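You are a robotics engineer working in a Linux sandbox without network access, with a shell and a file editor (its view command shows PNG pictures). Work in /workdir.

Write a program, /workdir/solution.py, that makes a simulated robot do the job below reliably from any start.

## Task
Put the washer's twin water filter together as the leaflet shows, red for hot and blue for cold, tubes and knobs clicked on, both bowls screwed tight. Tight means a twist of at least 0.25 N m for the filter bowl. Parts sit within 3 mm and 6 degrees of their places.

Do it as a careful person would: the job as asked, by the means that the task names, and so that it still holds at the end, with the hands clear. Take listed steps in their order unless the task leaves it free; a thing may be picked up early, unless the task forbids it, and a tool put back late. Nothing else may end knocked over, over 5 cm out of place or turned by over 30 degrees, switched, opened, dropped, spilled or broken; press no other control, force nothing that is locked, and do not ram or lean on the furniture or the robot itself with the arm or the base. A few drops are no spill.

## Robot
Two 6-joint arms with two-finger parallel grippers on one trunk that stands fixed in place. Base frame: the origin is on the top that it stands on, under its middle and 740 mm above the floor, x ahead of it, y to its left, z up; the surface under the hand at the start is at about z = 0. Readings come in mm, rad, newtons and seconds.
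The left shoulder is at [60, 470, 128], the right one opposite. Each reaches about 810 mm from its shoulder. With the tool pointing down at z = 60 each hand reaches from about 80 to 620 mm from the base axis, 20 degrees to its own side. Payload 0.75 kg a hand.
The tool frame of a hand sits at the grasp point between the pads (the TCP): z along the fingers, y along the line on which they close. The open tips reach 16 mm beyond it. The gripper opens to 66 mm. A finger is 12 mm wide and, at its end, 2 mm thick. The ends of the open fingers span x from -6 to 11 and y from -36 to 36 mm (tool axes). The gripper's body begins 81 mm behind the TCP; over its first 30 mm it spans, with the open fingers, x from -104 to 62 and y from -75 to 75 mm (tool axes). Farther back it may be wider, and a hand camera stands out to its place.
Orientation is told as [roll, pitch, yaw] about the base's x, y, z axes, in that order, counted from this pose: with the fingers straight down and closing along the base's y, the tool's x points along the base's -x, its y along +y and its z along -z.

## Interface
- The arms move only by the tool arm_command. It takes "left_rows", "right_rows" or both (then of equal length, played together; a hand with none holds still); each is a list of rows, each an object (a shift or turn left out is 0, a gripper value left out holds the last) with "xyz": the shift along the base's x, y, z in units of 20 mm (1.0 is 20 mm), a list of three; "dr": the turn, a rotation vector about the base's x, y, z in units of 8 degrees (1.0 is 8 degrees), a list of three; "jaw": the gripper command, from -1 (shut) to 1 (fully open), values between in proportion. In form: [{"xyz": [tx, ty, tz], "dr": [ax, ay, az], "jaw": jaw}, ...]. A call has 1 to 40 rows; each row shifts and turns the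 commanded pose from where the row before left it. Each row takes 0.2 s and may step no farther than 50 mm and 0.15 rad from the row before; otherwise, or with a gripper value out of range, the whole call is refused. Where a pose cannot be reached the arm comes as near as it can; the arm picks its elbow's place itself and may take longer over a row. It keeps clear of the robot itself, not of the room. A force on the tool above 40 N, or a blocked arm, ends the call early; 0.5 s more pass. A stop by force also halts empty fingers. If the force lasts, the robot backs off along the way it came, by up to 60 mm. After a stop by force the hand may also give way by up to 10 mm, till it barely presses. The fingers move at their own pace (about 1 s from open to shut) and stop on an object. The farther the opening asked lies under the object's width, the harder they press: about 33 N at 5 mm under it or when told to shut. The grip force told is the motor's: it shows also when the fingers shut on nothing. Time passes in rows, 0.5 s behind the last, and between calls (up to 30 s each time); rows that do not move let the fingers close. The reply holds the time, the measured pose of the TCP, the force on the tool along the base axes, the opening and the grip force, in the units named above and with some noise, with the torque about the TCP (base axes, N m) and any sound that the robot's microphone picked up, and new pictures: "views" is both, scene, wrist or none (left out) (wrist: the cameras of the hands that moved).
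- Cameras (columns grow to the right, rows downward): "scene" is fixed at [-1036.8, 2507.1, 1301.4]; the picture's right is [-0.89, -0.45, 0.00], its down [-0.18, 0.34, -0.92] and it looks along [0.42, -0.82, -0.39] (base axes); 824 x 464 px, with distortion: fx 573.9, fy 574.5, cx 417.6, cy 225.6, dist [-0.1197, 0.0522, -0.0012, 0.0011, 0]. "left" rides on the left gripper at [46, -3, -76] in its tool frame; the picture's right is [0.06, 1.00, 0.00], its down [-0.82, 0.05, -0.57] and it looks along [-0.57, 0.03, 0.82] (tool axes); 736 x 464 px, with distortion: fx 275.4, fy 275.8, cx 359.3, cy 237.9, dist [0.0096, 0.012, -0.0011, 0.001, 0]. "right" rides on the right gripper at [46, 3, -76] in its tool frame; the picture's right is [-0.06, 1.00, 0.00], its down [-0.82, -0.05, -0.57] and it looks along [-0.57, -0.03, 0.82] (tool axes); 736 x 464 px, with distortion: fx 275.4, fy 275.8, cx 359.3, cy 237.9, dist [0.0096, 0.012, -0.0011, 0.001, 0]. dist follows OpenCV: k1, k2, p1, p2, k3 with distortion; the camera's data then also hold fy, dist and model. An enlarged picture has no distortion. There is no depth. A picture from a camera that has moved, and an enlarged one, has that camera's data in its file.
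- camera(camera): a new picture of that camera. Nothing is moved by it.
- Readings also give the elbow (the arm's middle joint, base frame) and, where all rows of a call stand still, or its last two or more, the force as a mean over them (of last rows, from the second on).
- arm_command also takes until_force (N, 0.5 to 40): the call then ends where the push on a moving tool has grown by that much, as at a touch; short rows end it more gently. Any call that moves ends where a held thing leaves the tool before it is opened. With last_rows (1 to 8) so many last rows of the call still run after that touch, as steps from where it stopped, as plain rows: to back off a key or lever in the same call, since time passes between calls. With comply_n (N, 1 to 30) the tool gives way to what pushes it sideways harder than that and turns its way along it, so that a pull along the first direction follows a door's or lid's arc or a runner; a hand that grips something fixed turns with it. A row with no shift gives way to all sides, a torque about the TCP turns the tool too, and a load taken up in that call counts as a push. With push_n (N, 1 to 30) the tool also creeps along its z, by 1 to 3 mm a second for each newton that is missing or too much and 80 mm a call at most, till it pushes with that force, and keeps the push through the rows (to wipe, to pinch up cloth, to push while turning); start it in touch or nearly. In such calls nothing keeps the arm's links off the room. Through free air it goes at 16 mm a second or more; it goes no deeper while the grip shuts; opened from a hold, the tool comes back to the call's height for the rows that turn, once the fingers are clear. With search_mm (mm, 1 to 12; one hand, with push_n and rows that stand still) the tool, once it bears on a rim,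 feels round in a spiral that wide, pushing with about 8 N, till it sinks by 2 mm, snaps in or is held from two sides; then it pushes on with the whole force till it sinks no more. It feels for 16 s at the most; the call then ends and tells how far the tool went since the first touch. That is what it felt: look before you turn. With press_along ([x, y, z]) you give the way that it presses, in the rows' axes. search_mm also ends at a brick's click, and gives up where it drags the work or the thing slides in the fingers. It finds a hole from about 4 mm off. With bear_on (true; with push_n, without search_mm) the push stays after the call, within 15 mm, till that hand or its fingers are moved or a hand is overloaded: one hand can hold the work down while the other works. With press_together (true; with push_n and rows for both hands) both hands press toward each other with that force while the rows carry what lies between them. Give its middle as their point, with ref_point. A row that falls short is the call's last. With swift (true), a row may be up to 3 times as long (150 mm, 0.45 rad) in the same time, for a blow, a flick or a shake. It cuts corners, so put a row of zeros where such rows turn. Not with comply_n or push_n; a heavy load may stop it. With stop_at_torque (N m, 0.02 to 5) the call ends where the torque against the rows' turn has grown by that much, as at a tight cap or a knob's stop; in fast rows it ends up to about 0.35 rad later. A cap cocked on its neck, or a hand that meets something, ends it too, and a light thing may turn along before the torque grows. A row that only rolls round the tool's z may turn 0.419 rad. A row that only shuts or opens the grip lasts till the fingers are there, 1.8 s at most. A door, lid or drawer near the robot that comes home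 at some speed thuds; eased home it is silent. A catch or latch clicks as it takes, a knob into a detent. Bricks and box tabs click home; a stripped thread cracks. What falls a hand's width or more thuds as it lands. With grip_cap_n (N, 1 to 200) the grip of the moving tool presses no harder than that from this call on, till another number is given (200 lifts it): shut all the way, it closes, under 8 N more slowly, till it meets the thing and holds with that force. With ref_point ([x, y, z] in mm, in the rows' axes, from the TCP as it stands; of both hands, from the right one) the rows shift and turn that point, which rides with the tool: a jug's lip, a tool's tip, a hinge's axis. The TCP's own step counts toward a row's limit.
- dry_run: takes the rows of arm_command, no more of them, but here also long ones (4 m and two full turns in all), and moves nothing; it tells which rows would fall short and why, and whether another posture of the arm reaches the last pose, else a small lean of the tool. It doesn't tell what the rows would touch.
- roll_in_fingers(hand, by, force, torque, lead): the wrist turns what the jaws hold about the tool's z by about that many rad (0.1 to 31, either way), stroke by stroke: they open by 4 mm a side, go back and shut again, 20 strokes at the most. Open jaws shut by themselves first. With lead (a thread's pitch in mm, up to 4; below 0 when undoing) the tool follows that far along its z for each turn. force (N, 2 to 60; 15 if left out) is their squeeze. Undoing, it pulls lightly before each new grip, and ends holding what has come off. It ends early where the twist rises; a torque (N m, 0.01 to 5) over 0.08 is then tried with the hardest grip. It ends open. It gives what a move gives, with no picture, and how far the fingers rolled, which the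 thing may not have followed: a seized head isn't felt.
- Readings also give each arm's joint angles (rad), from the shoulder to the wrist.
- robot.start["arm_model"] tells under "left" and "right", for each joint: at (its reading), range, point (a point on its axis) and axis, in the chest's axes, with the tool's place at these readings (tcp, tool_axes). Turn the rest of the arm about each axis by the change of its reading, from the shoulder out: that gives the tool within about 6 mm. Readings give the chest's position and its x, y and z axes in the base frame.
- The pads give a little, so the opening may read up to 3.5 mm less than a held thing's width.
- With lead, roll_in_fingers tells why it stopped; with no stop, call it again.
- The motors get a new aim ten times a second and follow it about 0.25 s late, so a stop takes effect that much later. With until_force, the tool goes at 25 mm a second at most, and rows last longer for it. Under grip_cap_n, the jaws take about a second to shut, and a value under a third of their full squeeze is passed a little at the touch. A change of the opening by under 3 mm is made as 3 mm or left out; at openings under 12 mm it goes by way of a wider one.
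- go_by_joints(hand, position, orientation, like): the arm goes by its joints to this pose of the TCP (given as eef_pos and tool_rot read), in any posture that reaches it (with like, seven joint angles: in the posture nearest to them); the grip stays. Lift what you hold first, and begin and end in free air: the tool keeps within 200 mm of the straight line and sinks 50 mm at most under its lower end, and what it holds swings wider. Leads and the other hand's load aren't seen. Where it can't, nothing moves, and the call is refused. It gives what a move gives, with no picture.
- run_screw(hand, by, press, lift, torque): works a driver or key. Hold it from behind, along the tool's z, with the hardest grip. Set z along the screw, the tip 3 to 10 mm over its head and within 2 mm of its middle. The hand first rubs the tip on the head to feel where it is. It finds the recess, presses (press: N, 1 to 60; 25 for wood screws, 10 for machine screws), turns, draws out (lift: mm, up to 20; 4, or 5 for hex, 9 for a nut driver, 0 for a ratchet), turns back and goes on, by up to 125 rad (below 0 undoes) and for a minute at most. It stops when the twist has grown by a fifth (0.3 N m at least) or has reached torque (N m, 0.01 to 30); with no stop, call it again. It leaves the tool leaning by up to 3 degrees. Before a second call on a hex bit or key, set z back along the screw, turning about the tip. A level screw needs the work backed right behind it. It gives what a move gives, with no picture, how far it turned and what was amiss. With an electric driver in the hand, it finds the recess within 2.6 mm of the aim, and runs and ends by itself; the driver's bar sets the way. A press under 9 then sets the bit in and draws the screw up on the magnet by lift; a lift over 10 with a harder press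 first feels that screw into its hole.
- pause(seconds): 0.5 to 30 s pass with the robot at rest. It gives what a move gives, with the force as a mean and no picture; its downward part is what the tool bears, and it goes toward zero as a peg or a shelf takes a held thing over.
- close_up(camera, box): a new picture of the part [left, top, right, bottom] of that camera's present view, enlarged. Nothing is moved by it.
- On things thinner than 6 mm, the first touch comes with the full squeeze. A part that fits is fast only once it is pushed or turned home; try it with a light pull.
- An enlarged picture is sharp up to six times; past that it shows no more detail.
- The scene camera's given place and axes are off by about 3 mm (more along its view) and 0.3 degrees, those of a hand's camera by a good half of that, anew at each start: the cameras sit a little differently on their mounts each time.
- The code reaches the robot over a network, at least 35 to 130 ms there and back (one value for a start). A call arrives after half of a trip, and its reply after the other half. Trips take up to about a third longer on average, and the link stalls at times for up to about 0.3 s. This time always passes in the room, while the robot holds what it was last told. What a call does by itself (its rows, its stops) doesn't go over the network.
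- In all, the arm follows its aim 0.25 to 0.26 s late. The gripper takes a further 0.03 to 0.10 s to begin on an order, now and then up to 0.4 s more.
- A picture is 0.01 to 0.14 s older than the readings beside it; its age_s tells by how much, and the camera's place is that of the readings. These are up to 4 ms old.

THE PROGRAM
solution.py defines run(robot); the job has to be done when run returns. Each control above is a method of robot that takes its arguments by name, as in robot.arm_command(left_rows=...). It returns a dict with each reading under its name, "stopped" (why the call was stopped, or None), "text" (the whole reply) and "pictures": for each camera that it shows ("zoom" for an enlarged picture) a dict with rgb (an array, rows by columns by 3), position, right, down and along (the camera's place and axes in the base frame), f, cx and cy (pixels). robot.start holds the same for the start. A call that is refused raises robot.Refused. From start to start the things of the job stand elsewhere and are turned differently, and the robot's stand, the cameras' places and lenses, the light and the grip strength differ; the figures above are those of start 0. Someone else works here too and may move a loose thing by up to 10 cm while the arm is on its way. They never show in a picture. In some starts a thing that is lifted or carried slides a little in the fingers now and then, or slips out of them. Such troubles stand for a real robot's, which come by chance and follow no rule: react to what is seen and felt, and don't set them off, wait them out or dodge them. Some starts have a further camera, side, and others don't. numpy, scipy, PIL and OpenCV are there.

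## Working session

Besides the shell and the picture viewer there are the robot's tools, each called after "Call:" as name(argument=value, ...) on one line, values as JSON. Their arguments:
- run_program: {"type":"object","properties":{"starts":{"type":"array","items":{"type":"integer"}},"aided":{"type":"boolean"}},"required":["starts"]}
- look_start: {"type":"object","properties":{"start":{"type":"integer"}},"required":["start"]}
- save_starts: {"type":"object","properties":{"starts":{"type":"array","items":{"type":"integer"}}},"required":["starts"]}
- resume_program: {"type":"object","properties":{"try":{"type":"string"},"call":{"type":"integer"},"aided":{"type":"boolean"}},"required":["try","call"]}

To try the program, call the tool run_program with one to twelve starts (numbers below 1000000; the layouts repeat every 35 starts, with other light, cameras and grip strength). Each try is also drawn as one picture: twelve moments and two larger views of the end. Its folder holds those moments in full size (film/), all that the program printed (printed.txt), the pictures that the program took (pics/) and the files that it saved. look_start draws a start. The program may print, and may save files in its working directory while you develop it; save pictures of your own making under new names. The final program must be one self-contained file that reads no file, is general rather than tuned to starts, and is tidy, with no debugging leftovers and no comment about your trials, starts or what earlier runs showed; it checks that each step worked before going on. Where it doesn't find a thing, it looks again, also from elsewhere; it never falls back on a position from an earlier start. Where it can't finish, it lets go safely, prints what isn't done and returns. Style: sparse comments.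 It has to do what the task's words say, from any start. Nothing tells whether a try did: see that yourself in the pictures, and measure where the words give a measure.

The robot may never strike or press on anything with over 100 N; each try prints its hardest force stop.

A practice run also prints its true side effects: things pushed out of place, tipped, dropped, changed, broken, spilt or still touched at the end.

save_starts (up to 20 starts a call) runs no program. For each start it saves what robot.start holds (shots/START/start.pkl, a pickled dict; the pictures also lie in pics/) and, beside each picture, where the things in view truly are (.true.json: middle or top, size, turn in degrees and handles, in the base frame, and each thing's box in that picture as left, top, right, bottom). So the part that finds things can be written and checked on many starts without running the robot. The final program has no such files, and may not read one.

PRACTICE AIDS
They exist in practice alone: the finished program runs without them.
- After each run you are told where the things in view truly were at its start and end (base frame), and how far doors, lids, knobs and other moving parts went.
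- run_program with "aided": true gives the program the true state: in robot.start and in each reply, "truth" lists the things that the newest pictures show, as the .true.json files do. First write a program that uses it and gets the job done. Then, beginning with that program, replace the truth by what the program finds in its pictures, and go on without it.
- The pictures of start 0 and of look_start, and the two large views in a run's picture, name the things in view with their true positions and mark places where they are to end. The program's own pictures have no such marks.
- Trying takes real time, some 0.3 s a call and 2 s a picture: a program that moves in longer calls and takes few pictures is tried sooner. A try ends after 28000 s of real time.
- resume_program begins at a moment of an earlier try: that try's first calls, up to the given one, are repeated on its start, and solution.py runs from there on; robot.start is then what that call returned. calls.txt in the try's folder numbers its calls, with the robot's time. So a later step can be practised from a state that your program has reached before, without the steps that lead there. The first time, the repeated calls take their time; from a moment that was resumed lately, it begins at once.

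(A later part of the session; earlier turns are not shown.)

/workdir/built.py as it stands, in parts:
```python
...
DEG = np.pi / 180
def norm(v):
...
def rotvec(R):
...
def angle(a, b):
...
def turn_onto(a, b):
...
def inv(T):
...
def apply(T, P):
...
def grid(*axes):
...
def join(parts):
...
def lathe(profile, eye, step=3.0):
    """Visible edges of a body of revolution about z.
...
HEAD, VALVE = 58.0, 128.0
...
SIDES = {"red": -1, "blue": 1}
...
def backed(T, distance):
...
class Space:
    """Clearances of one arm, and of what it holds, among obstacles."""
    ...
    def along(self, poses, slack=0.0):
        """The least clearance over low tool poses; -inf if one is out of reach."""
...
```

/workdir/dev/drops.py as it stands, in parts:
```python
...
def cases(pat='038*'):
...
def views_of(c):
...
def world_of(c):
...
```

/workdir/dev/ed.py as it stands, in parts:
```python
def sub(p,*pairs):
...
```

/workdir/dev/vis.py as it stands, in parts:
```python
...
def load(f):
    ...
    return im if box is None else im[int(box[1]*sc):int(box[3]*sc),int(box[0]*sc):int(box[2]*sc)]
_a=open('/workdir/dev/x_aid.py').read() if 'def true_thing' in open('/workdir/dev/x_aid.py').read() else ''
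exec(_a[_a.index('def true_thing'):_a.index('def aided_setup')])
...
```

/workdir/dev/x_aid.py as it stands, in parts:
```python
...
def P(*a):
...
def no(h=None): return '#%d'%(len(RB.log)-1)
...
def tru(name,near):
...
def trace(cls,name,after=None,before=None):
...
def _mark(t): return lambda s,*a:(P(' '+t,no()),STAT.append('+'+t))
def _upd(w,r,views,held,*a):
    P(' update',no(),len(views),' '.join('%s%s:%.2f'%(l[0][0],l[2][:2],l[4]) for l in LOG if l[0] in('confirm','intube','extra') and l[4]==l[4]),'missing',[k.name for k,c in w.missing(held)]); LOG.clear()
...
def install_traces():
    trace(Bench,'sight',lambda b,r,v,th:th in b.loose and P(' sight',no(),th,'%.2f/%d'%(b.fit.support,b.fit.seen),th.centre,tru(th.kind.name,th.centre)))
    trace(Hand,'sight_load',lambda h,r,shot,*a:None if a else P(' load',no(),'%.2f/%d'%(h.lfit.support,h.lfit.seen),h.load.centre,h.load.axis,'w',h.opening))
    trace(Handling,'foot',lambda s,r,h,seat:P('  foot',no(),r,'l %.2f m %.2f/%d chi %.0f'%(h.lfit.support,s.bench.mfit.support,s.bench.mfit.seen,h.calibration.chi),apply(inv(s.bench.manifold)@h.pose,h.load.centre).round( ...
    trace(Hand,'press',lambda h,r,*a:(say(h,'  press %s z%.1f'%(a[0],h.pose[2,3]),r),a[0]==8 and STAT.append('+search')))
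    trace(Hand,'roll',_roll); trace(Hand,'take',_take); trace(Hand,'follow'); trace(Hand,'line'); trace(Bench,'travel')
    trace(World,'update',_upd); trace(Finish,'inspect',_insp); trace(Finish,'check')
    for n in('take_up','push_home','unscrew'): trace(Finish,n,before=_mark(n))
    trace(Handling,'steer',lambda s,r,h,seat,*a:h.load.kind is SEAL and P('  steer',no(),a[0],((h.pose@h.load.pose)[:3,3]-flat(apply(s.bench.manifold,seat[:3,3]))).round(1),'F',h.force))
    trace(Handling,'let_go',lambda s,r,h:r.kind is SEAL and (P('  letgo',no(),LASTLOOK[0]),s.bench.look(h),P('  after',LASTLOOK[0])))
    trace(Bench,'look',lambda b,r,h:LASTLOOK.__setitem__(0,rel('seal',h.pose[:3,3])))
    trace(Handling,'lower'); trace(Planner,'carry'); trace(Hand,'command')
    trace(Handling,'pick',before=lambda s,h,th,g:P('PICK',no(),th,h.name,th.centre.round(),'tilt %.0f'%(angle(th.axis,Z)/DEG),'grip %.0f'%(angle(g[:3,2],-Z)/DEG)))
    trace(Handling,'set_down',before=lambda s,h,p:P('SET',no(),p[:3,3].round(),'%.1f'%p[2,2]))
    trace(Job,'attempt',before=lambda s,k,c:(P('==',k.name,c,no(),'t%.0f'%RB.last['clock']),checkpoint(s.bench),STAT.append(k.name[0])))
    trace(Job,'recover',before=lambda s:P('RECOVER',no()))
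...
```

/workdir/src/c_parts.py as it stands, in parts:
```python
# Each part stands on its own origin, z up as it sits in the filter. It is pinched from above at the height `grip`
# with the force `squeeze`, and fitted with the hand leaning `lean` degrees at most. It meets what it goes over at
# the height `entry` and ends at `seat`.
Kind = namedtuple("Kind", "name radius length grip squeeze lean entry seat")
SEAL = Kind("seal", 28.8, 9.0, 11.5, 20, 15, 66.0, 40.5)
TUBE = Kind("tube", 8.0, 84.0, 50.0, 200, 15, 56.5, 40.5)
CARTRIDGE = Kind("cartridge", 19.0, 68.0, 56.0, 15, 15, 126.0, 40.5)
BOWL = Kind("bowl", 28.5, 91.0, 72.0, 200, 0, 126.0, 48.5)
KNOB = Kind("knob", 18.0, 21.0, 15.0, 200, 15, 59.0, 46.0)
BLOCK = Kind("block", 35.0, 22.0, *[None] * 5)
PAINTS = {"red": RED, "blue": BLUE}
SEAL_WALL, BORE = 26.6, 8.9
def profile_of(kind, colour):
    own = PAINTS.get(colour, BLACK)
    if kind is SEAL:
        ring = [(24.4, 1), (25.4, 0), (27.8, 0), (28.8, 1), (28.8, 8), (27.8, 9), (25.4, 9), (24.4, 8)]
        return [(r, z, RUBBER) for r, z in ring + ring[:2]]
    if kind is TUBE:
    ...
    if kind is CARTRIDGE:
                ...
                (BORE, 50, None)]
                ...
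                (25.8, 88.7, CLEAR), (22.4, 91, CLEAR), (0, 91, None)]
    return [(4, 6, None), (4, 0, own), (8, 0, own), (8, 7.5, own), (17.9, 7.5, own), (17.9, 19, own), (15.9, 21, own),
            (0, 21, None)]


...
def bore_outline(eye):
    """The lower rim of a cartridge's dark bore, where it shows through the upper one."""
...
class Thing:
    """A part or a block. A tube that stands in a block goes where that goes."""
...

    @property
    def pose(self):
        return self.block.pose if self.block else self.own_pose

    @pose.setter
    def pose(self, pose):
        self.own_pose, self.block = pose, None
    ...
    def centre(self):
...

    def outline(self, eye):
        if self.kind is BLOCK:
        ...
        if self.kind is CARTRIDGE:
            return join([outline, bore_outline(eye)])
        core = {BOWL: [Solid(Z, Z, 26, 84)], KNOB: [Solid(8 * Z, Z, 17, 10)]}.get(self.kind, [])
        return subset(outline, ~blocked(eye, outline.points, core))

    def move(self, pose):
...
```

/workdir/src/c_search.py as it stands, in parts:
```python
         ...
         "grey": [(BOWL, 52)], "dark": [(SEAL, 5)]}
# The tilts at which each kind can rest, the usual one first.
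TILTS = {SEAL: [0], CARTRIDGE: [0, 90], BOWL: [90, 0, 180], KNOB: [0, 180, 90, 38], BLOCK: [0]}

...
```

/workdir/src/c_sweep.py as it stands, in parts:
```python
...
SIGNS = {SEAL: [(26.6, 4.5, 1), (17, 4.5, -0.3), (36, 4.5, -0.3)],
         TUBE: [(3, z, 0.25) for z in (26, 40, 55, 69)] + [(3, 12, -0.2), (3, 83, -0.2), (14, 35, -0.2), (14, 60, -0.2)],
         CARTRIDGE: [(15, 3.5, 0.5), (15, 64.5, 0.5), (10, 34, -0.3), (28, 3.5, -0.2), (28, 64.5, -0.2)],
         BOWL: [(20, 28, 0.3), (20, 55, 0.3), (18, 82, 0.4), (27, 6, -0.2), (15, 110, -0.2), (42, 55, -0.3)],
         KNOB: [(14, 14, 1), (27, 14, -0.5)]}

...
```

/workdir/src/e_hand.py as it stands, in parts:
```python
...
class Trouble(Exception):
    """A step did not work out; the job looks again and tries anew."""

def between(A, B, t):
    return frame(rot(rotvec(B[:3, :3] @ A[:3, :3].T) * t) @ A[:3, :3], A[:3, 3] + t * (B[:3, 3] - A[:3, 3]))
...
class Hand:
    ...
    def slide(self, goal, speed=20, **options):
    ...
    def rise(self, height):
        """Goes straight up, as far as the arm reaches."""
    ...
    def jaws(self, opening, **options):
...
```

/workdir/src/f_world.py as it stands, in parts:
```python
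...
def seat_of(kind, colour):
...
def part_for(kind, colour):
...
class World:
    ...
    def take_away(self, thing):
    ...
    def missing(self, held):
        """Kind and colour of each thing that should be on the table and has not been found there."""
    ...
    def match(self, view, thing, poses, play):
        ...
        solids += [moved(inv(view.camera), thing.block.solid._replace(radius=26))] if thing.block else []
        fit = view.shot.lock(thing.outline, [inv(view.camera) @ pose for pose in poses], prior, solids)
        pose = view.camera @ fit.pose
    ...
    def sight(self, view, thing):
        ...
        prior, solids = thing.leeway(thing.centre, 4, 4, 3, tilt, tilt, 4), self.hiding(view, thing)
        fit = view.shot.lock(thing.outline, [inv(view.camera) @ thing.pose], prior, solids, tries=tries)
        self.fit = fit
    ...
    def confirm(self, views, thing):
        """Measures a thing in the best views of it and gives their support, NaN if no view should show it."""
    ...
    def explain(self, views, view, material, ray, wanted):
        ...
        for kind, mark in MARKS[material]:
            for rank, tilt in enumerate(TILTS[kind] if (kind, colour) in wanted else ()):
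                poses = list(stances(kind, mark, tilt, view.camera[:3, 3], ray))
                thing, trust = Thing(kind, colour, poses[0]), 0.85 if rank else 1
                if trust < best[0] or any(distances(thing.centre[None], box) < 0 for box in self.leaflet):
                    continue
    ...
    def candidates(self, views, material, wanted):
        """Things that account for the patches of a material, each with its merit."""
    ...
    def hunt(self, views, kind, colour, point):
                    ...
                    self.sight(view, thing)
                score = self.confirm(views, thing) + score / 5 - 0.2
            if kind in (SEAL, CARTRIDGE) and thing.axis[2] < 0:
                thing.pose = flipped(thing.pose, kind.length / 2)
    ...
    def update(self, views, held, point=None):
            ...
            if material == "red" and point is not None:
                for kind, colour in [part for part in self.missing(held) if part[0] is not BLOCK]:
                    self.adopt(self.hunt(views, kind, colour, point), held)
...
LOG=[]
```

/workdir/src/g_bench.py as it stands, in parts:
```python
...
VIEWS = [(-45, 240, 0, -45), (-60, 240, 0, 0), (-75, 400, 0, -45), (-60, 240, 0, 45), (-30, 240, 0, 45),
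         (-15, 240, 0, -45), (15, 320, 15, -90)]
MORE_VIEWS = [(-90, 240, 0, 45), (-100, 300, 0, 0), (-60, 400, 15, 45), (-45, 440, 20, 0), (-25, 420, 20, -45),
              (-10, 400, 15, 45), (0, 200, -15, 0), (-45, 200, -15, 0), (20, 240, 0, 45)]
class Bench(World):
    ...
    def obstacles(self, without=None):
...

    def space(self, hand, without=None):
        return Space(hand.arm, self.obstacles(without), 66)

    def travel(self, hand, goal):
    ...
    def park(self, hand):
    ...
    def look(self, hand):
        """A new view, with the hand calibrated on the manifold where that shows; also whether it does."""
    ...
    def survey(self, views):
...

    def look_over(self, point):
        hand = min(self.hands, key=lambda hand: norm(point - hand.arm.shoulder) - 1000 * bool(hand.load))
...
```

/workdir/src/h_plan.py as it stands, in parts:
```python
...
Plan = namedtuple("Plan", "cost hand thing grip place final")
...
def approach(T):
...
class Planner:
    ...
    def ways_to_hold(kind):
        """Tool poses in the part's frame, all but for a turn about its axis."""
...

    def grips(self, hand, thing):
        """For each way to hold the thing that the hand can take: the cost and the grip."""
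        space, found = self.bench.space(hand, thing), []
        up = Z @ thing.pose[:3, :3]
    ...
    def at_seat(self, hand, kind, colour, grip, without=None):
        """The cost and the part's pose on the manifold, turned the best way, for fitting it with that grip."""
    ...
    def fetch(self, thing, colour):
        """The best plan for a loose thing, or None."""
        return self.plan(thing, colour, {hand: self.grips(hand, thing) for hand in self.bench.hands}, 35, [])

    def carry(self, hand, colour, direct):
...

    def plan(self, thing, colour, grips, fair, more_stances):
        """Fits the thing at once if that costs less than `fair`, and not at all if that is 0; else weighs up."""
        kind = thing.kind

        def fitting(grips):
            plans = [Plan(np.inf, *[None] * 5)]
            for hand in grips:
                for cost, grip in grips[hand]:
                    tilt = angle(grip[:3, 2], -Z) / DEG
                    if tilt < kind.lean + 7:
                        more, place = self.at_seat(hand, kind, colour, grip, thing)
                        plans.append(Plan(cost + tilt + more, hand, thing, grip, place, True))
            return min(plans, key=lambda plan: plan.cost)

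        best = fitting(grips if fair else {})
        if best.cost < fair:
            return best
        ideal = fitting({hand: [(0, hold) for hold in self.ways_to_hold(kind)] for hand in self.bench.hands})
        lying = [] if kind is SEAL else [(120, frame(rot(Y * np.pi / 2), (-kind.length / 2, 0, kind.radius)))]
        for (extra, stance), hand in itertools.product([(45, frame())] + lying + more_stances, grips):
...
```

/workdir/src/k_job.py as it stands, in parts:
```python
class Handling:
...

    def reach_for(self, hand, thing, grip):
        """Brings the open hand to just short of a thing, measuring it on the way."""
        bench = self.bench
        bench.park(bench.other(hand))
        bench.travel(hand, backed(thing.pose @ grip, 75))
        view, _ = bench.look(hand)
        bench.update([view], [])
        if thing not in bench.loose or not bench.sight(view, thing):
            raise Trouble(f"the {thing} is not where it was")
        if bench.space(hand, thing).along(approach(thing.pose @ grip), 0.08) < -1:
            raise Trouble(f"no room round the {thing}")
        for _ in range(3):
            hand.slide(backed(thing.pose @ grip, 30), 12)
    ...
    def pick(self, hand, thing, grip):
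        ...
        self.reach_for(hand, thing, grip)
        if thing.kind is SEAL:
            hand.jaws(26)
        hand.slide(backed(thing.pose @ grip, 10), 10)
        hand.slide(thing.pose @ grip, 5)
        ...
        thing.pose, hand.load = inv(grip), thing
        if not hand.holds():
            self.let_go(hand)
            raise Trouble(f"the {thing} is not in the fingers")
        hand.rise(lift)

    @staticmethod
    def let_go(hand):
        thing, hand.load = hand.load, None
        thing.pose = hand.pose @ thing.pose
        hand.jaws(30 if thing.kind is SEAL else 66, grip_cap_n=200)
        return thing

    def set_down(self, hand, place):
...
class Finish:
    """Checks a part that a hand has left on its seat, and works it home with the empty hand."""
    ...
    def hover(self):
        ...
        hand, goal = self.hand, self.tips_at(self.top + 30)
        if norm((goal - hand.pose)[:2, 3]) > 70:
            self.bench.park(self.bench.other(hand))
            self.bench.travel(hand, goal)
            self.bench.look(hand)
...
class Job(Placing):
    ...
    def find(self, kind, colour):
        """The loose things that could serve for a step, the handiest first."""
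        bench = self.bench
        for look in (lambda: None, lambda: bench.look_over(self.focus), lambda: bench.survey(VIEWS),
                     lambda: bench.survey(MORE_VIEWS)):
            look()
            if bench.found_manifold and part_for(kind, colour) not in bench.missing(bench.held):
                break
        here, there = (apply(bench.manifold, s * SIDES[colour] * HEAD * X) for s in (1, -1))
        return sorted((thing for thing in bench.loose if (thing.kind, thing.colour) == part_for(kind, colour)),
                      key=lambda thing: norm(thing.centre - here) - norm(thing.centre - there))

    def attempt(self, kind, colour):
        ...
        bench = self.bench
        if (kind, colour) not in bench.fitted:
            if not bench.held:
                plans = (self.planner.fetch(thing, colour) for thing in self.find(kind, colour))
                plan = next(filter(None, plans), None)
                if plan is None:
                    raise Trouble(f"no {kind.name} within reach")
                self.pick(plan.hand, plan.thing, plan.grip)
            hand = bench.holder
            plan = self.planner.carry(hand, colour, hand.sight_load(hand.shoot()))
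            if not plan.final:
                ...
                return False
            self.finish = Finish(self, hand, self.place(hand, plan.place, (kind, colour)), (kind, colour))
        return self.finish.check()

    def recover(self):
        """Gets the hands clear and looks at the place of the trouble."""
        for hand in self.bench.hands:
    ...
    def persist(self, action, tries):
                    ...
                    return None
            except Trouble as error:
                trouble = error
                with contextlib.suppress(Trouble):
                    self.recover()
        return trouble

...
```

View /tmp/m.png

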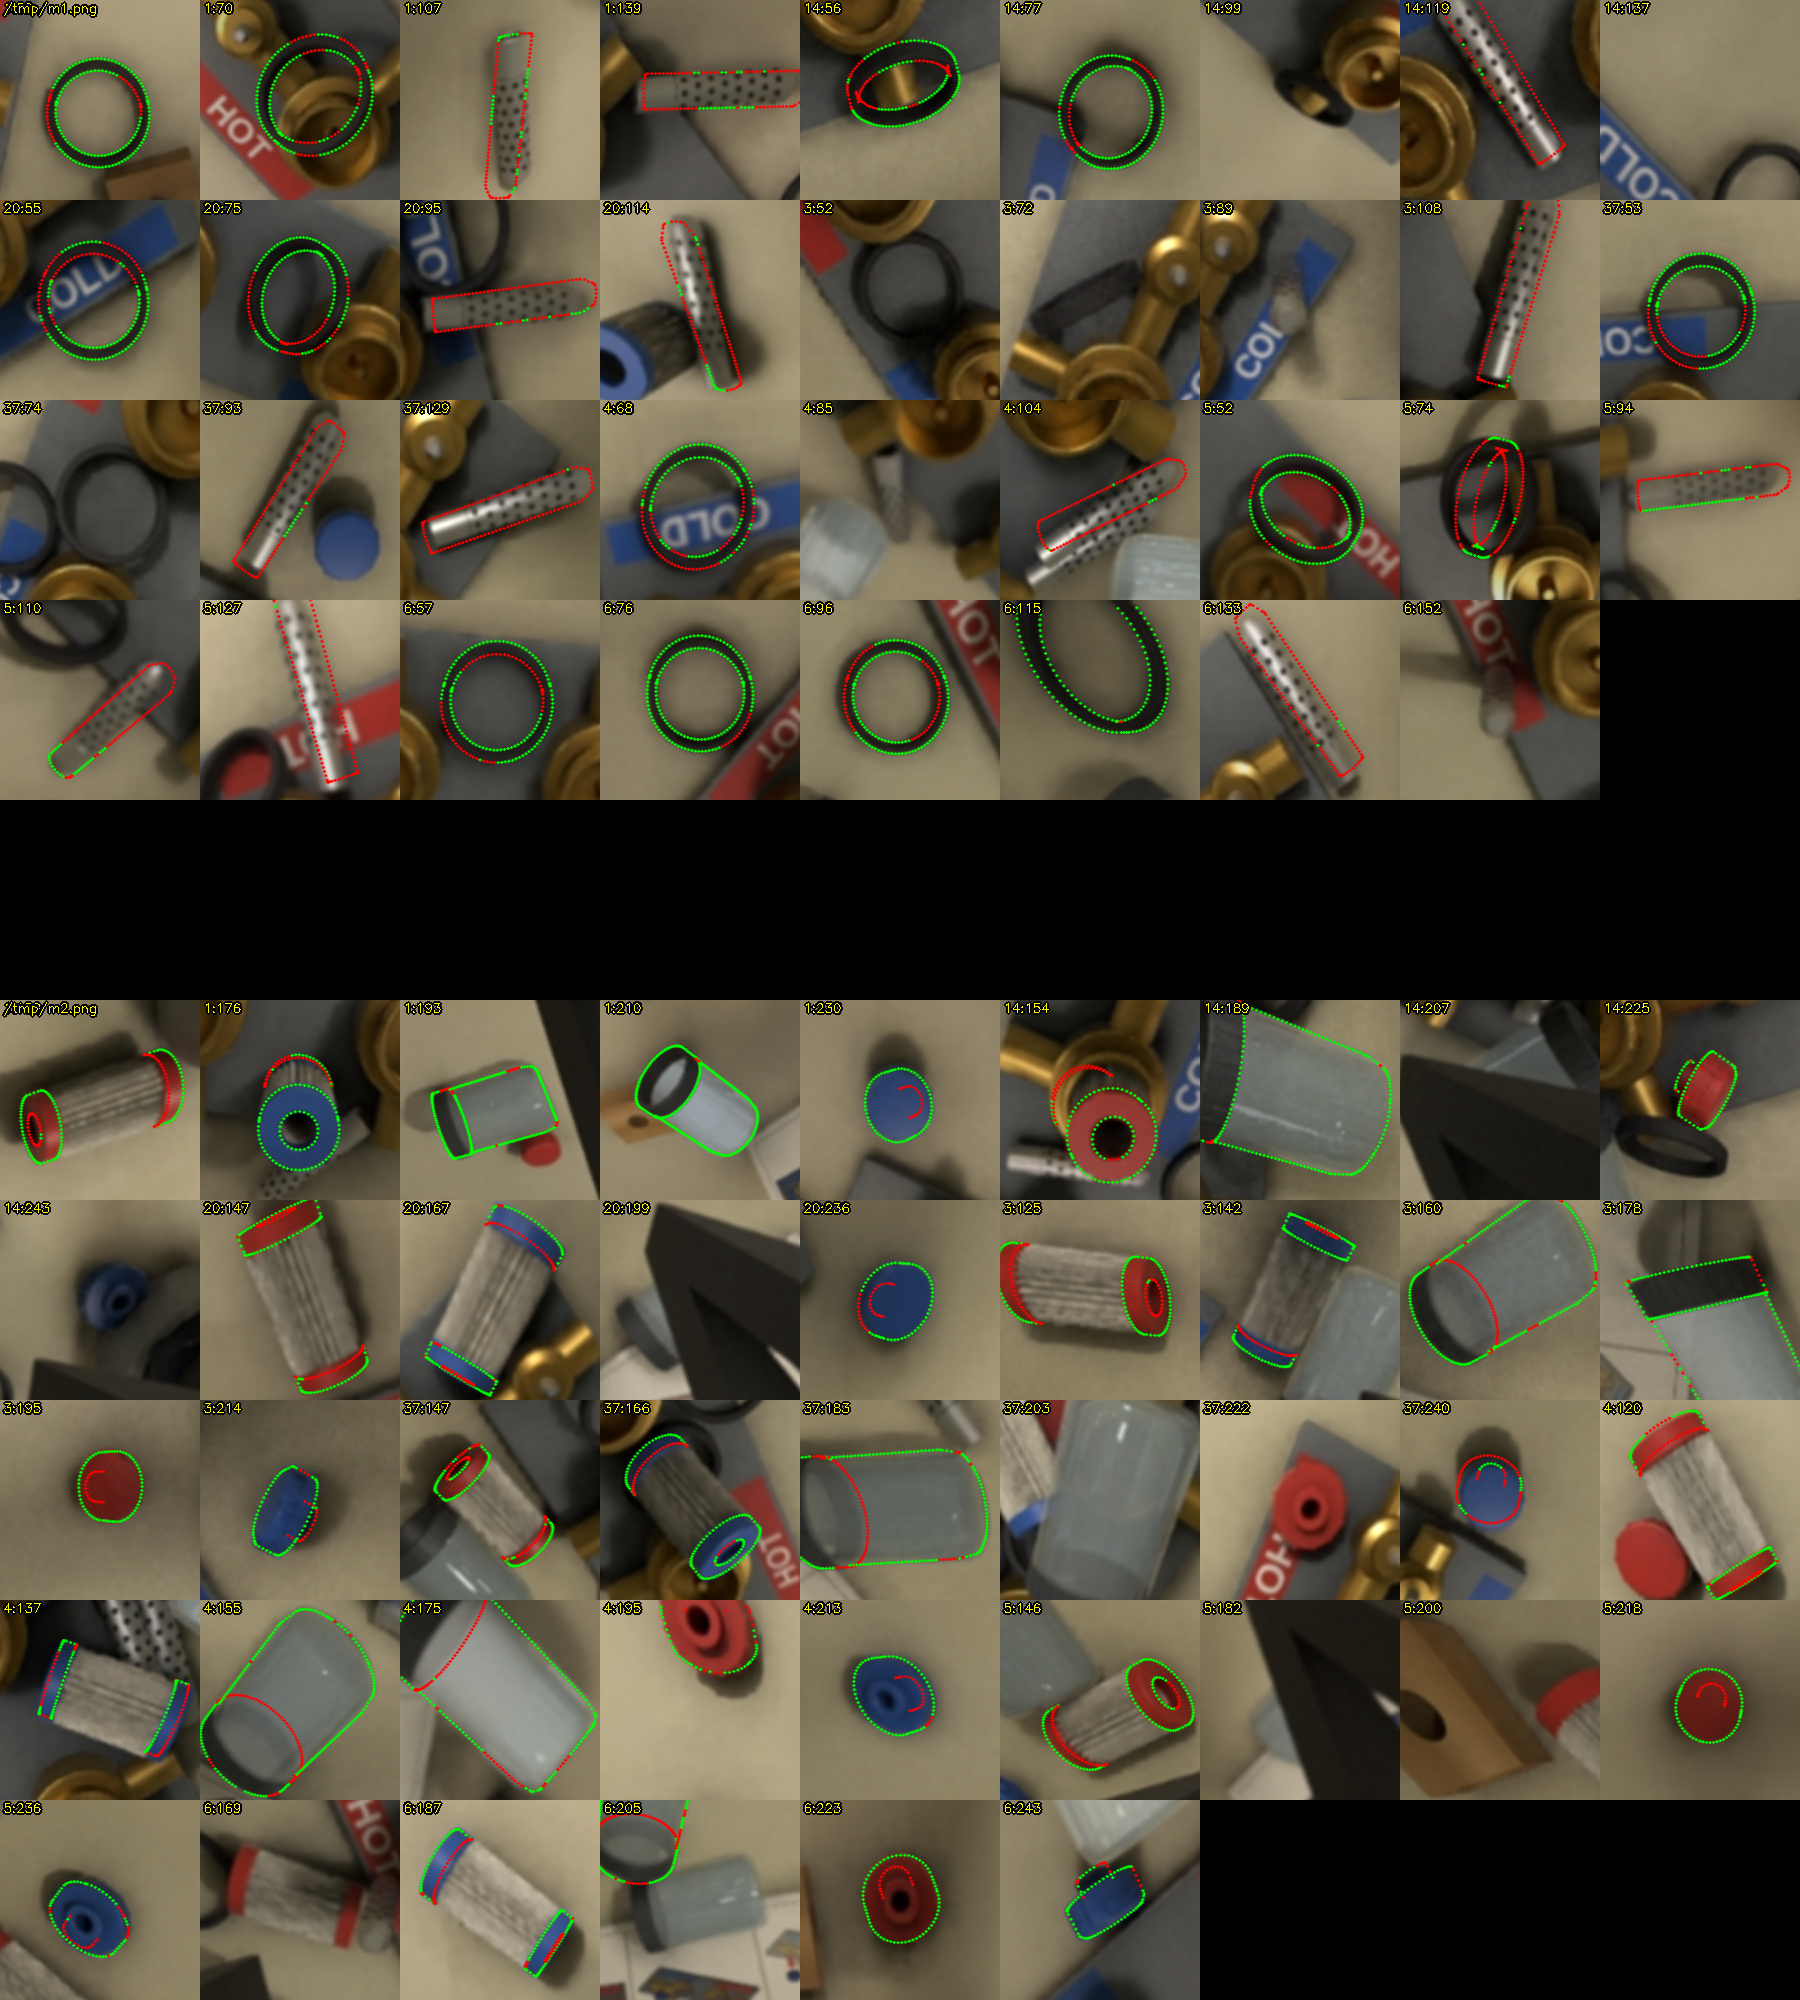

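```bash
cd /workdir; python3 - <<'E'
import sys; sys.path.insert(0,'dev')
from ed import sub
sub('src/c_parts.py',
('''# with the force `squeeze`, and fitted with the hand leaning `lean` degrees at most. It meets what it goes over at
# the height `entry` and ends at `seat`.
Kind = namedtuple("Kind", "name radius length grip squeeze lean entry seat")
SEAL = Kind("seal", 28.8, 9.0, 11.5, 20, 15, 66.0, 40.5)
TUBE = Kind("tube", 8.0, 84.0, 50.0, 200, 15, 56.5, 40.5)
CARTRIDGE = Kind("cartridge", 19.0, 68.0, 56.0, 15, 15, 126.0, 40.5)
BOWL = Kind("bowl", 28.5, 91.0, 72.0, 200, 0, 126.0, 48.5)
KNOB = Kind("knob", 18.0, 21.0, 15.0, 200, 15, 59.0, 46.0)
BLOCK = Kind("block", 35.0, 22.0, *[None] * 5)
''','''# with the force `squeeze`, from an opening of `gape` at least, and fitted with the hand leaning `lean` degrees at
# most. It meets what it goes over at the height `entry` and ends at `seat`.
Kind = namedtuple("Kind", "name radius length grip squeeze gape lean entry seat")
SEAL = Kind("seal", 28.8, 9.0, 11.5, 20, 20, 15, 66.0, 40.5)
TUBE = Kind("tube", 8.0, 84.0, 50.0, 200, 26, 45, 56.5, 40.5)
CARTRIDGE = Kind("cartridge", 19.0, 68.0, 56.0, 15, 48, 15, 126.0, 40.5)
BOWL = Kind("bowl", 28.5, 91.0, 72.0, 200, 66, 0, 126.0, 48.5)
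KNOB = Kind("knob", 18.0, 21.0, 15.0, 200, 46, 15, 59.0, 46.0)
BLOCK = Kind("block", 35.0, 22.0, *[None] * 6)
'''),
('''    return [(4, 6, None), (4, 0, own), (8, 0, own), (8, 7.5, own), (17.9, 7.5, own), (17.9, 19, own), (15.9, 21, own),
            (0, 21, None)]
''','''    return [(4, 0, own), (8, 0, own), (8, 7.5, own), (17.9, 7.5, own), (17.9, 19, own), (15.9, 21, own), (0, 21, None)]
'''),
('''            return join([outline, bore_outline(eye)])
''','''            return join([outline, bore_outline(eye)])
        if self.kind is KNOB:
            outline = join([outline, lathe([(4, 6, None), (4, 0, PAINTS[self.colour]), (8, 0, None)], eye, 0.5)])
'''),
('''    def outline(self, eye):''','''    @property
    def contrast(self):
        """The least step in its feature that counts as an edge. A ring may have fallen on the dark plate."""
        return 0.012 if self.fallen and self.kind is SEAL else 0.02

    def outline(self, eye):'''))
sub('src/c_sweep.py',(''', (42, 55, -0.3)],
         KNOB: [(14, 14, 1), (27, 14, -0.5)]}''',''', (42, 55, -0.3)]}'''))
sub('src/c_search.py',('''# The tilts at which each kind can rest, the usual one first.
TILTS = {SEAL: [0], CARTRIDGE: [0, 90], BOWL: [90, 0, 180], KNOB: [0, 180, 90, 38], BLOCK: [0]}''',
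'''# The tilts at which each kind can rest, with how much a fit counts. An upturned knob also fits as an upright one.
TILTS = {SEAL: {0: 1}, CARTRIDGE: {0: 1, 90: 0.85}, BOWL: {90: 1, 0: 0.85, 180: 0.85},
         KNOB: {0: 1, 180: 1.25, 85: 0.9}, BLOCK: {0: 1}}'''))
sub('src/f_world.py',
('''            for rank, tilt in enumerate(TILTS[kind] if (kind, colour) in wanted else ()):''','''            for tilt, trust in TILTS[kind].items() if (kind, colour) in wanted else ():'''),
('''                thing, trust = Thing(kind, colour, poses[0]), 0.85 if rank else 1
''','''                thing = Thing(kind, colour, poses[0])
'''),
('''for pose in poses], prior, solids)''','''for pose in poses], prior, solids, thing.contrast)'''),
('''prior, solids, tries=tries)''','''prior, solids, thing.contrast, tries)'''),
('''                score = self.confirm(views, thing) + score / 5 - 0.2
''','''                support = self.confirm(views, thing)
                score = max(support, (support + score) / 2)
'''),
('''if part[0] is not BLOCK]:''','''if part[0] in SIGNS]:'''))
sub('src/g_bench.py',('''    def space(self, hand, without=None):
        return Space(hand.arm, self.obstacles(without), 66)''','''    def space(self, hand, without=None, opening=66):
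        return Space(hand.arm, self.obstacles(without), opening)'''),
('''    def look_over(self, point):''','''    def searches(self, point):
        """Looks round a point, then farther and farther afield, pausing after each look."""
        yield self.look_over(point)
        yield self.survey(VIEWS)
        for other in sorted(grid((130, 420), (-400, -130, 130, 400), [0]), key=lambda other: norm(other - point)):
            yield self.look_over(other)
        yield self.survey(MORE_VIEWS)

    def look_over(self, point):'''))
sub('src/h_plan.py',
('''    def grips(self, hand, thing):''','''    def grips(self, hand, thing, opening):'''),
('''self.bench.space(hand, thing), []''','''self.bench.space(hand, thing, opening), []'''),
('''        return self.plan(thing, colour, {hand: self.grips(hand, thing) for hand in self.bench.hands}, 35, [])
''','''        plans = [self.plan(thing, colour, {hand: self.grips(hand, thing, opening) for hand in self.bench.hands}, 35, [])
                 for opening in ((66, thing.kind.gape) if thing.fallen else (66,))]
        return min(filter(None, plans), key=lambda plan: plan.cost, default=None)
'''),
('''    def plan(self, thing, colour, grips, fair, more_stances):
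        """Fits the thing at once if that costs less than `fair`, and not at all if that is 0; else weighs up."""
        kind = thing.kind

        def fitting(grips):
            plans = [Plan(np.inf, *[None] * 5)]
            for hand in grips:
                for cost, grip in grips[hand]:
                    tilt = angle(grip[:3, 2], -Z) / DEG
                    if tilt < kind.lean + 7:
                        more, place = self.at_seat(hand, kind, colour, grip, thing)
                        plans.append(Plan(cost + tilt + more, hand, thing, grip, place, True))
            return min(plans, key=lambda plan: plan.cost)

        best = fitting(grips if fair else {})
        if best.cost < fair:
            return best
        ideal = fitting({hand: [(0, hold) for hold in self.ways_to_hold(kind)] for hand in self.bench.hands})
''','''    def fitting(self, thing, colour, grips):
        """The best plan that fits a thing with one of these grips."""
        plans = [Plan(np.inf, *[None] * 5)]
        for hand in grips:
            for cost, grip in grips[hand]:
                tilt = angle(grip[:3, 2], -Z) / DEG
                if tilt < thing.kind.lean + 7:
                    more, place = self.at_seat(hand, thing.kind, colour, grip, thing)
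                    plans.append(Plan(cost + tilt + more, hand, thing, grip, place, True))
        return min(plans, key=lambda plan: plan.cost)

    def ideal(self, thing, colour):
        """The best plan if the thing could be held in any way."""
        holds = [(0, hold) for hold in self.ways_to_hold(thing.kind)]
        return self.fitting(thing, colour, dict.fromkeys(self.bench.hands, holds))

    def plan(self, thing, colour, grips, fair, more_stances):
        """Fits the thing at once if that costs less than `fair`, and not at all if that is 0; else weighs up."""
        best = self.fitting(thing, colour, grips if fair else {})
        if best.cost < fair:
            return best
        kind, ideal = thing.kind, self.ideal(thing, colour)
'''))
sub('src/e_hand.py',('''def between(A, B, t):''','''class Lost(Trouble):
    """A part was not found anywhere."""


def between(A, B, t):'''))
sub('src/k_job.py',
('''    def reach_for(self, hand, thing, grip):''','''    def open_for(self, hand, thing, grip):
        """Opens the hand fully if there is room for that round a thing, else just enough."""
        for opening, least in ((66, 3), (thing.kind.gape, -1)):
            if self.bench.space(hand, thing, opening).along(approach(thing.pose @ grip), 0.08) > least:
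                return abs(hand.opening - opening) < 3 or hand.jaws(opening)
        raise Trouble(f"no room round the {thing}")

    def reach_for(self, hand, thing, grip):'''),
('''        bench.park(bench.other(hand))
        bench.travel(hand, backed(thing.pose @ grip, 75))
''','''        bench.park(bench.other(hand))
        self.open_for(hand, thing, grip)
        bench.travel(hand, backed(thing.pose @ grip, 75))
'''),
('''        if bench.space(hand, thing).along(approach(thing.pose @ grip), 0.08) < -1:
            raise Trouble(f"no room round the {thing}")
''','''        self.open_for(hand, thing, grip)
'''),
('''        if thing.kind is SEAL:
            hand.jaws(26)
''','''        if thing.kind is SEAL and hand.opening > 30:
            hand.jaws(26)
'''),
('''        if not hand.holds():
            self.let_go(hand)
            raise Trouble(f"the {thing} is not in the fingers")
        hand.rise(lift)

    @staticmethod
    def let_go(hand):
        thing, hand.load = hand.load, None
        thing.pose = hand.pose @ thing.pose
        hand.jaws(30 if thing.kind is SEAL else 66, grip_cap_n=200)
        return thing
''','''        self.check_grip(hand)
        hand.rise(lift)

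    def check_grip(self, hand):
        if not hand.holds():
            raise Trouble(f"the {self.let_go(hand, hand.load.kind.gape)} is not in the fingers")

    @staticmethod
    def let_go(hand, opening=None):
        thing, hand.load = hand.load, None
        thing.pose = hand.pose @ thing.pose
        hand.jaws(opening or (30 if thing.kind is SEAL else 66), grip_cap_n=200)
        return thing
'''),
('''        if not hand.holds():
            self.job.let_go(hand)
            raise Trouble(f"the {thing} is not in the fingers")
''','''        self.job.check_grip(hand)
'''),
('''        if norm((goal - hand.pose)[:2, 3]) > 70:
            self.bench.park(self.bench.other(hand))
''','''        if norm((goal - hand.pose)[:2, 3]) > 70 or norm(rotvec(goal[:3, :3].T @ hand.pose[:3, :3])) > 0.5:
            self.bench.park(self.bench.other(hand))
'''),
('''        for look in (lambda: None, lambda: bench.look_over(self.focus), lambda: bench.survey(VIEWS),
                     lambda: bench.survey(MORE_VIEWS)):
            look()
            if bench.found_manifold and part_for(kind, colour) not in bench.missing(bench.held):
                break
        here, there = (apply(bench.manifold, s * SIDES[colour] * HEAD * X) for s in (1, -1))
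        return sorted((thing for thing in bench.loose if (thing.kind, thing.colour) == part_for(kind, colour)),
                      key=lambda thing: norm(thing.centre - here) - norm(thing.centre - there))
''','''        for _ in itertools.chain([None], bench.searches(self.focus)):
            if bench.found_manifold and part_for(kind, colour) not in bench.missing(bench.held):
                break
        things = [thing for thing in bench.loose if (thing.kind, thing.colour) == part_for(kind, colour)]
        if not things:
            raise Lost(f"no {kind.name} to be found")
        here, there = (apply(bench.manifold, s * SIDES[colour] * HEAD * X) for s in (1, -1))
        return sorted(things, key=lambda thing: norm(thing.centre - here) - norm(thing.centre - there))

    def take_over(self, thing, colour):
        """Leaves a part that is on its seat to the hand that can work on it best."""
        plan = self.planner.ideal(thing, colour)
        if not plan.hand:
            raise Trouble(f"no way to the seat of the {thing}")
        self.finish = Finish(self, plan.hand, turn_onto(plan.place[:3, 2], Z) @ (plan.place @ plan.grip)[:3, :3],
                             (thing.kind, colour))

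    def fetch(self, kind, colour):
        """Takes up a part for a step, unless one has fallen onto the seat."""
        bench, things = self.bench, self.find(kind, colour)
        pose = inv(bench.manifold @ seat_of(kind, colour)) @ things[0].pose
        if norm(pose[:2, 3]) < 7 and pose[2, 2] > (0.8 if kind is SEAL else 0.96):
            self.take_over(things[0], colour)
            bench.take_away(things[0])
            bench.fitted.append((kind, colour))
            return
        plan = next(filter(None, (self.planner.fetch(thing, colour) for thing in things)), None)
        if plan is None:
            raise Trouble(f"no {kind.name} within reach")
        self.pick(plan.hand, plan.thing, plan.grip)
'''),
('''        if (kind, colour) not in bench.fitted:
            if not bench.held:
                plans = (self.planner.fetch(thing, colour) for thing in self.find(kind, colour))
                plan = next(filter(None, plans), None)
                if plan is None:
                    raise Trouble(f"no {kind.name} within reach")
                self.pick(plan.hand, plan.thing, plan.grip)
            hand = bench.holder
            plan''','''        if (kind, colour) not in bench.fitted and not bench.holder:
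            self.fetch(kind, colour)
        if hand := bench.holder:
            plan'''),
('''            self.finish = Finish(self, hand, self.place(hand, plan.place, (kind, colour)), (kind, colour))
''','''            self.finish = Finish(self, hand, self.place(hand, plan.place, (kind, colour)), (kind, colour))
            if self.finish.attitude[2, 2] > -0.85:
                hand.slide(backed(hand.pose, 60), 10)
                self.take_over(plan.thing, colour)
'''),
('''            except Trouble as error:
                trouble = error
''','''            except Trouble as error:
                if isinstance(error, Lost) and isinstance(trouble, Lost):
                    break
                trouble = error
'''))
sub('dev/x_aid.py',("trace(Handling,'let_go',lambda s,r,h:","trace(Job,'take_over',before=_mark('take_over')); trace(Job,'fetch'); trace(Handling,'let_go',lambda s,r,h,*a:"),("def _upd(w,r,views,held,*a):","def _hunt(w,r,views,kind,*a): P(' hunt',no(),kind.name,len(views),[('%.2f'%s,t.centre.round(),int(angle(t.axis,Z)/DEG),tru(kind.name,t.centre)) for s,t in r])\ndef _upd(w,r,views,held,*a):"),("trace(World,'update',_upd);","trace(World,'update',_upd); trace(World,'hunt',_hunt);"))
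E
cat > dev/t26.py <<'E'
from drops import *
for c in cases('038*'):
    if c['kind']!='knob': continue
    w=world_of(c); V=views_of(c); tc=np.array(c['true']['centre'],float); LOG.clear()
    F=w.candidates(V,c['colour'],[(KNOB,c['colour'])])
    print(c['name'],'z%d/%d'%(tc[2],c['true']['tilt']),' '.join('%.2f: %s/%d'%(s,(t.centre-tc).round(),angle(t.axis,Z)/DEG) for s,t in F),[(l[3],round(l[4],2)) for l in LOG][:3])
E
cd dev; python3 t26.py; python3 t16.py q 38 45 48 2>&1 | cut -c1-250
```

```text
1:230 z11/0 1.00: [ 1.  1. -1.]/0 [(0, 1.0), (180, 0.49), (0, 1.0)]
14:225 z28/84 0.73: [-5. -2. -9.]/84 [(0, 0.41), (180, 0.27), (85, 0.91)]
14:243 z11/180 1.07: [-6.  0. -1.]/179 [(0, 0.86), (180, 0.84)]
20:236 z11/0 0.85: [-4. -2. -1.]/0 [(0, 0.31), (180, 0.18), (85, 0.42)]
3:195 z11/0 1.00: [-9. -0. -1.]/0 [(0, 1.0), (180, 0.49)]
3:214 z18/84 0.76: [-8. -1.  1.]/84 [(0, 0.38), (180, 0.18), (85, 0.85)]
37:222 z21/180  []
37:240 z11/0 0.86: [ 7.  0. -1.]/0 [(0, 0.8), (180, 0.4), (85, 0.49)]
4:195 z11/180 1.07: [ 4. -4. -0.]/179 [(0, 0.79), (180, 0.84)]
4:213 z11/180 0.97: [-2. -3. -1.]/0 [(0, 0.98), (180, 0.8)]
5:218 z11/0 1.00: [-0.  4. -1.]/0 [(0, 1.0), (180, 0.49)]
5:236 z11/180 1.00: [12.  3. -0.]/179 [(0, 0.76), (180, 0.8)]
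6:223 z11/180 0.99: [-1. -1. -0.]/179 [(0, 1.0), (180, 0.86)]
6:243 z18/84 0.71: [ 1. -2.  1.]/84 [(0, 0.41), (180, 0.17), (85, 0.78)]
38 leaflet [-0.66 -2.82] -1.0 time 1.0 13.5 68
    bl 0.91 5/0 bl 0.89 7/0 tu 0.76 7/0 tu 0.70 5/0 kn 1.00 9/0 ca 0.70 5/0 kn 0.91 6/0 ca 0.75 8/1 bo 0.79 7/0 bo 0.75 9/1 se 0.91 7/0 se 0.76 8/0  [('tube', np.float64(0.7)), ('tube', np.float64(0.76))]
45 leaflet [-0.86 -1.68] -1.0 time 0.8 15.5 93
    bl 0.98 4/0 bl 0.91 3/0 tu 0.64 3/0 tu 0.58 4/0 kn 0.97 5/0 ca 0.71 3/0 kn 0.86 4/0 ca 0.77 1/1 bo 0.94 5/1 bo 0.69 4/0 se 0.86 4/0 se 0.75 1/0  [('tube', np.float64(0.58)), ('tube', np.float64(0.64))]
48 leaflet [-0.24 -4.52] -1.0 time 0.8 16.5 93
    bl 0.90 7/0 bl 0.86 6/0 tu 0.83 7/0 tu 0.64 6/0 kn 1.00 7/0 ca 0.76 4/1 kn 0.88 7/0 ca 0.73 8/1 bo 0.85 7/1 bo 0.63 6/1 se 0.89 4/0 se 0.88 8/0  [('tube', np.float64(0.83)), ('tube', np.float64(0.64))]
```

```bash
cd /workdir && ls && cat mk.sh && wc -l src/*.py && ls dev runs | head -150
```

```text
__pycache__
backup
built.py
dev
mk.sh
pics
runs
shots
solution.py
src
start0
truth_tab.py
#!/bin/bash
cd /workdir; if [ -n "$1" ]; then cat src/[a-z]_*.py dev/x_head.py dev/x_aid.py dev/$1.py > solution.py; else cat src/[a-z]_*.py > solution.py; fi; python3 -m py_compile solution.py && wc -l solution.py
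  100 src/a_head.py
  292 src/b_vision.py
  107 src/c_parts.py
  112 src/c_search.py
   79 src/c_sweep.py
  100 src/d_arm.py
  202 src/e_hand.py
  113 src/f_space.py
  174 src/f_world.py
  127 src/g_bench.py
  161 src/h_plan.py
  492 src/k_job.py
 2059 total
dev:
all.py
an1.py
base.py
cal.pkl
calb.py
cov.py
cov2.py
crop.py
drops.py
e1.py
e10.py
e11.py
e12.py
e13.py
e14.py
e15.py
e16.py
e17.py
e2.py
e3.py
e4.py
e5.py
e6.py
e7.py
e8.py
e9.py
ed.py
fake.py
fing.py
geo.py
geo1.py
geo2.py
geoX.pkl
geoX2.pkl
jl.py
lg.py
m.png
m2.png
mm.py
mont.py
pic.py
prof.py
seals.py
show.py
st.py
t1.py
t10.py
t11.py
t12.py
t13.py
t14.py
t15.py
t16.py
t17.py
t18.py
t19.py
t2.py
t20.py
t21.py
t22.py
t23.py
t24.py
t25.py
t26.py
t3.py
t4.py
t5.py
t6.py
t7.py
t8.py
t9.py
vis.py
x_aid.py
x_head.py

runs:
003_start1
004_start6
005_start4
006_start4
007_start1
007_start14
007_start20
007_start3
008_start1
008_start14
008_start20
009_start1
010_start1
011_start1
012_start1
013_start1
014_start1
014_start14
015_start1
015_start14
016_start14
016_start5
017_start14
018_start14
019_start14
020_start14
021_start14
022_start38
022_start45
022_start48
022_start53
022_start55
022_start57
022_start59
022_start62
022_start64
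022_start68
023_start36
023_start37
023_start39
023_start40
024_start100
024_start76
024_start83
024_start90
024_start92
024_start93
024_start98
024_start99
025_start83
026_start83
026_start92
026_start99
027_start83
027_start90
027_start92
027_start93
027_start98
027_start99
028_start83
029_start101
029_start102
029_start103
029_start83
029_start90
029_start93
030_start105
030_start111
030_start114
030_start124
030_start127
030_start128
030_start134
```

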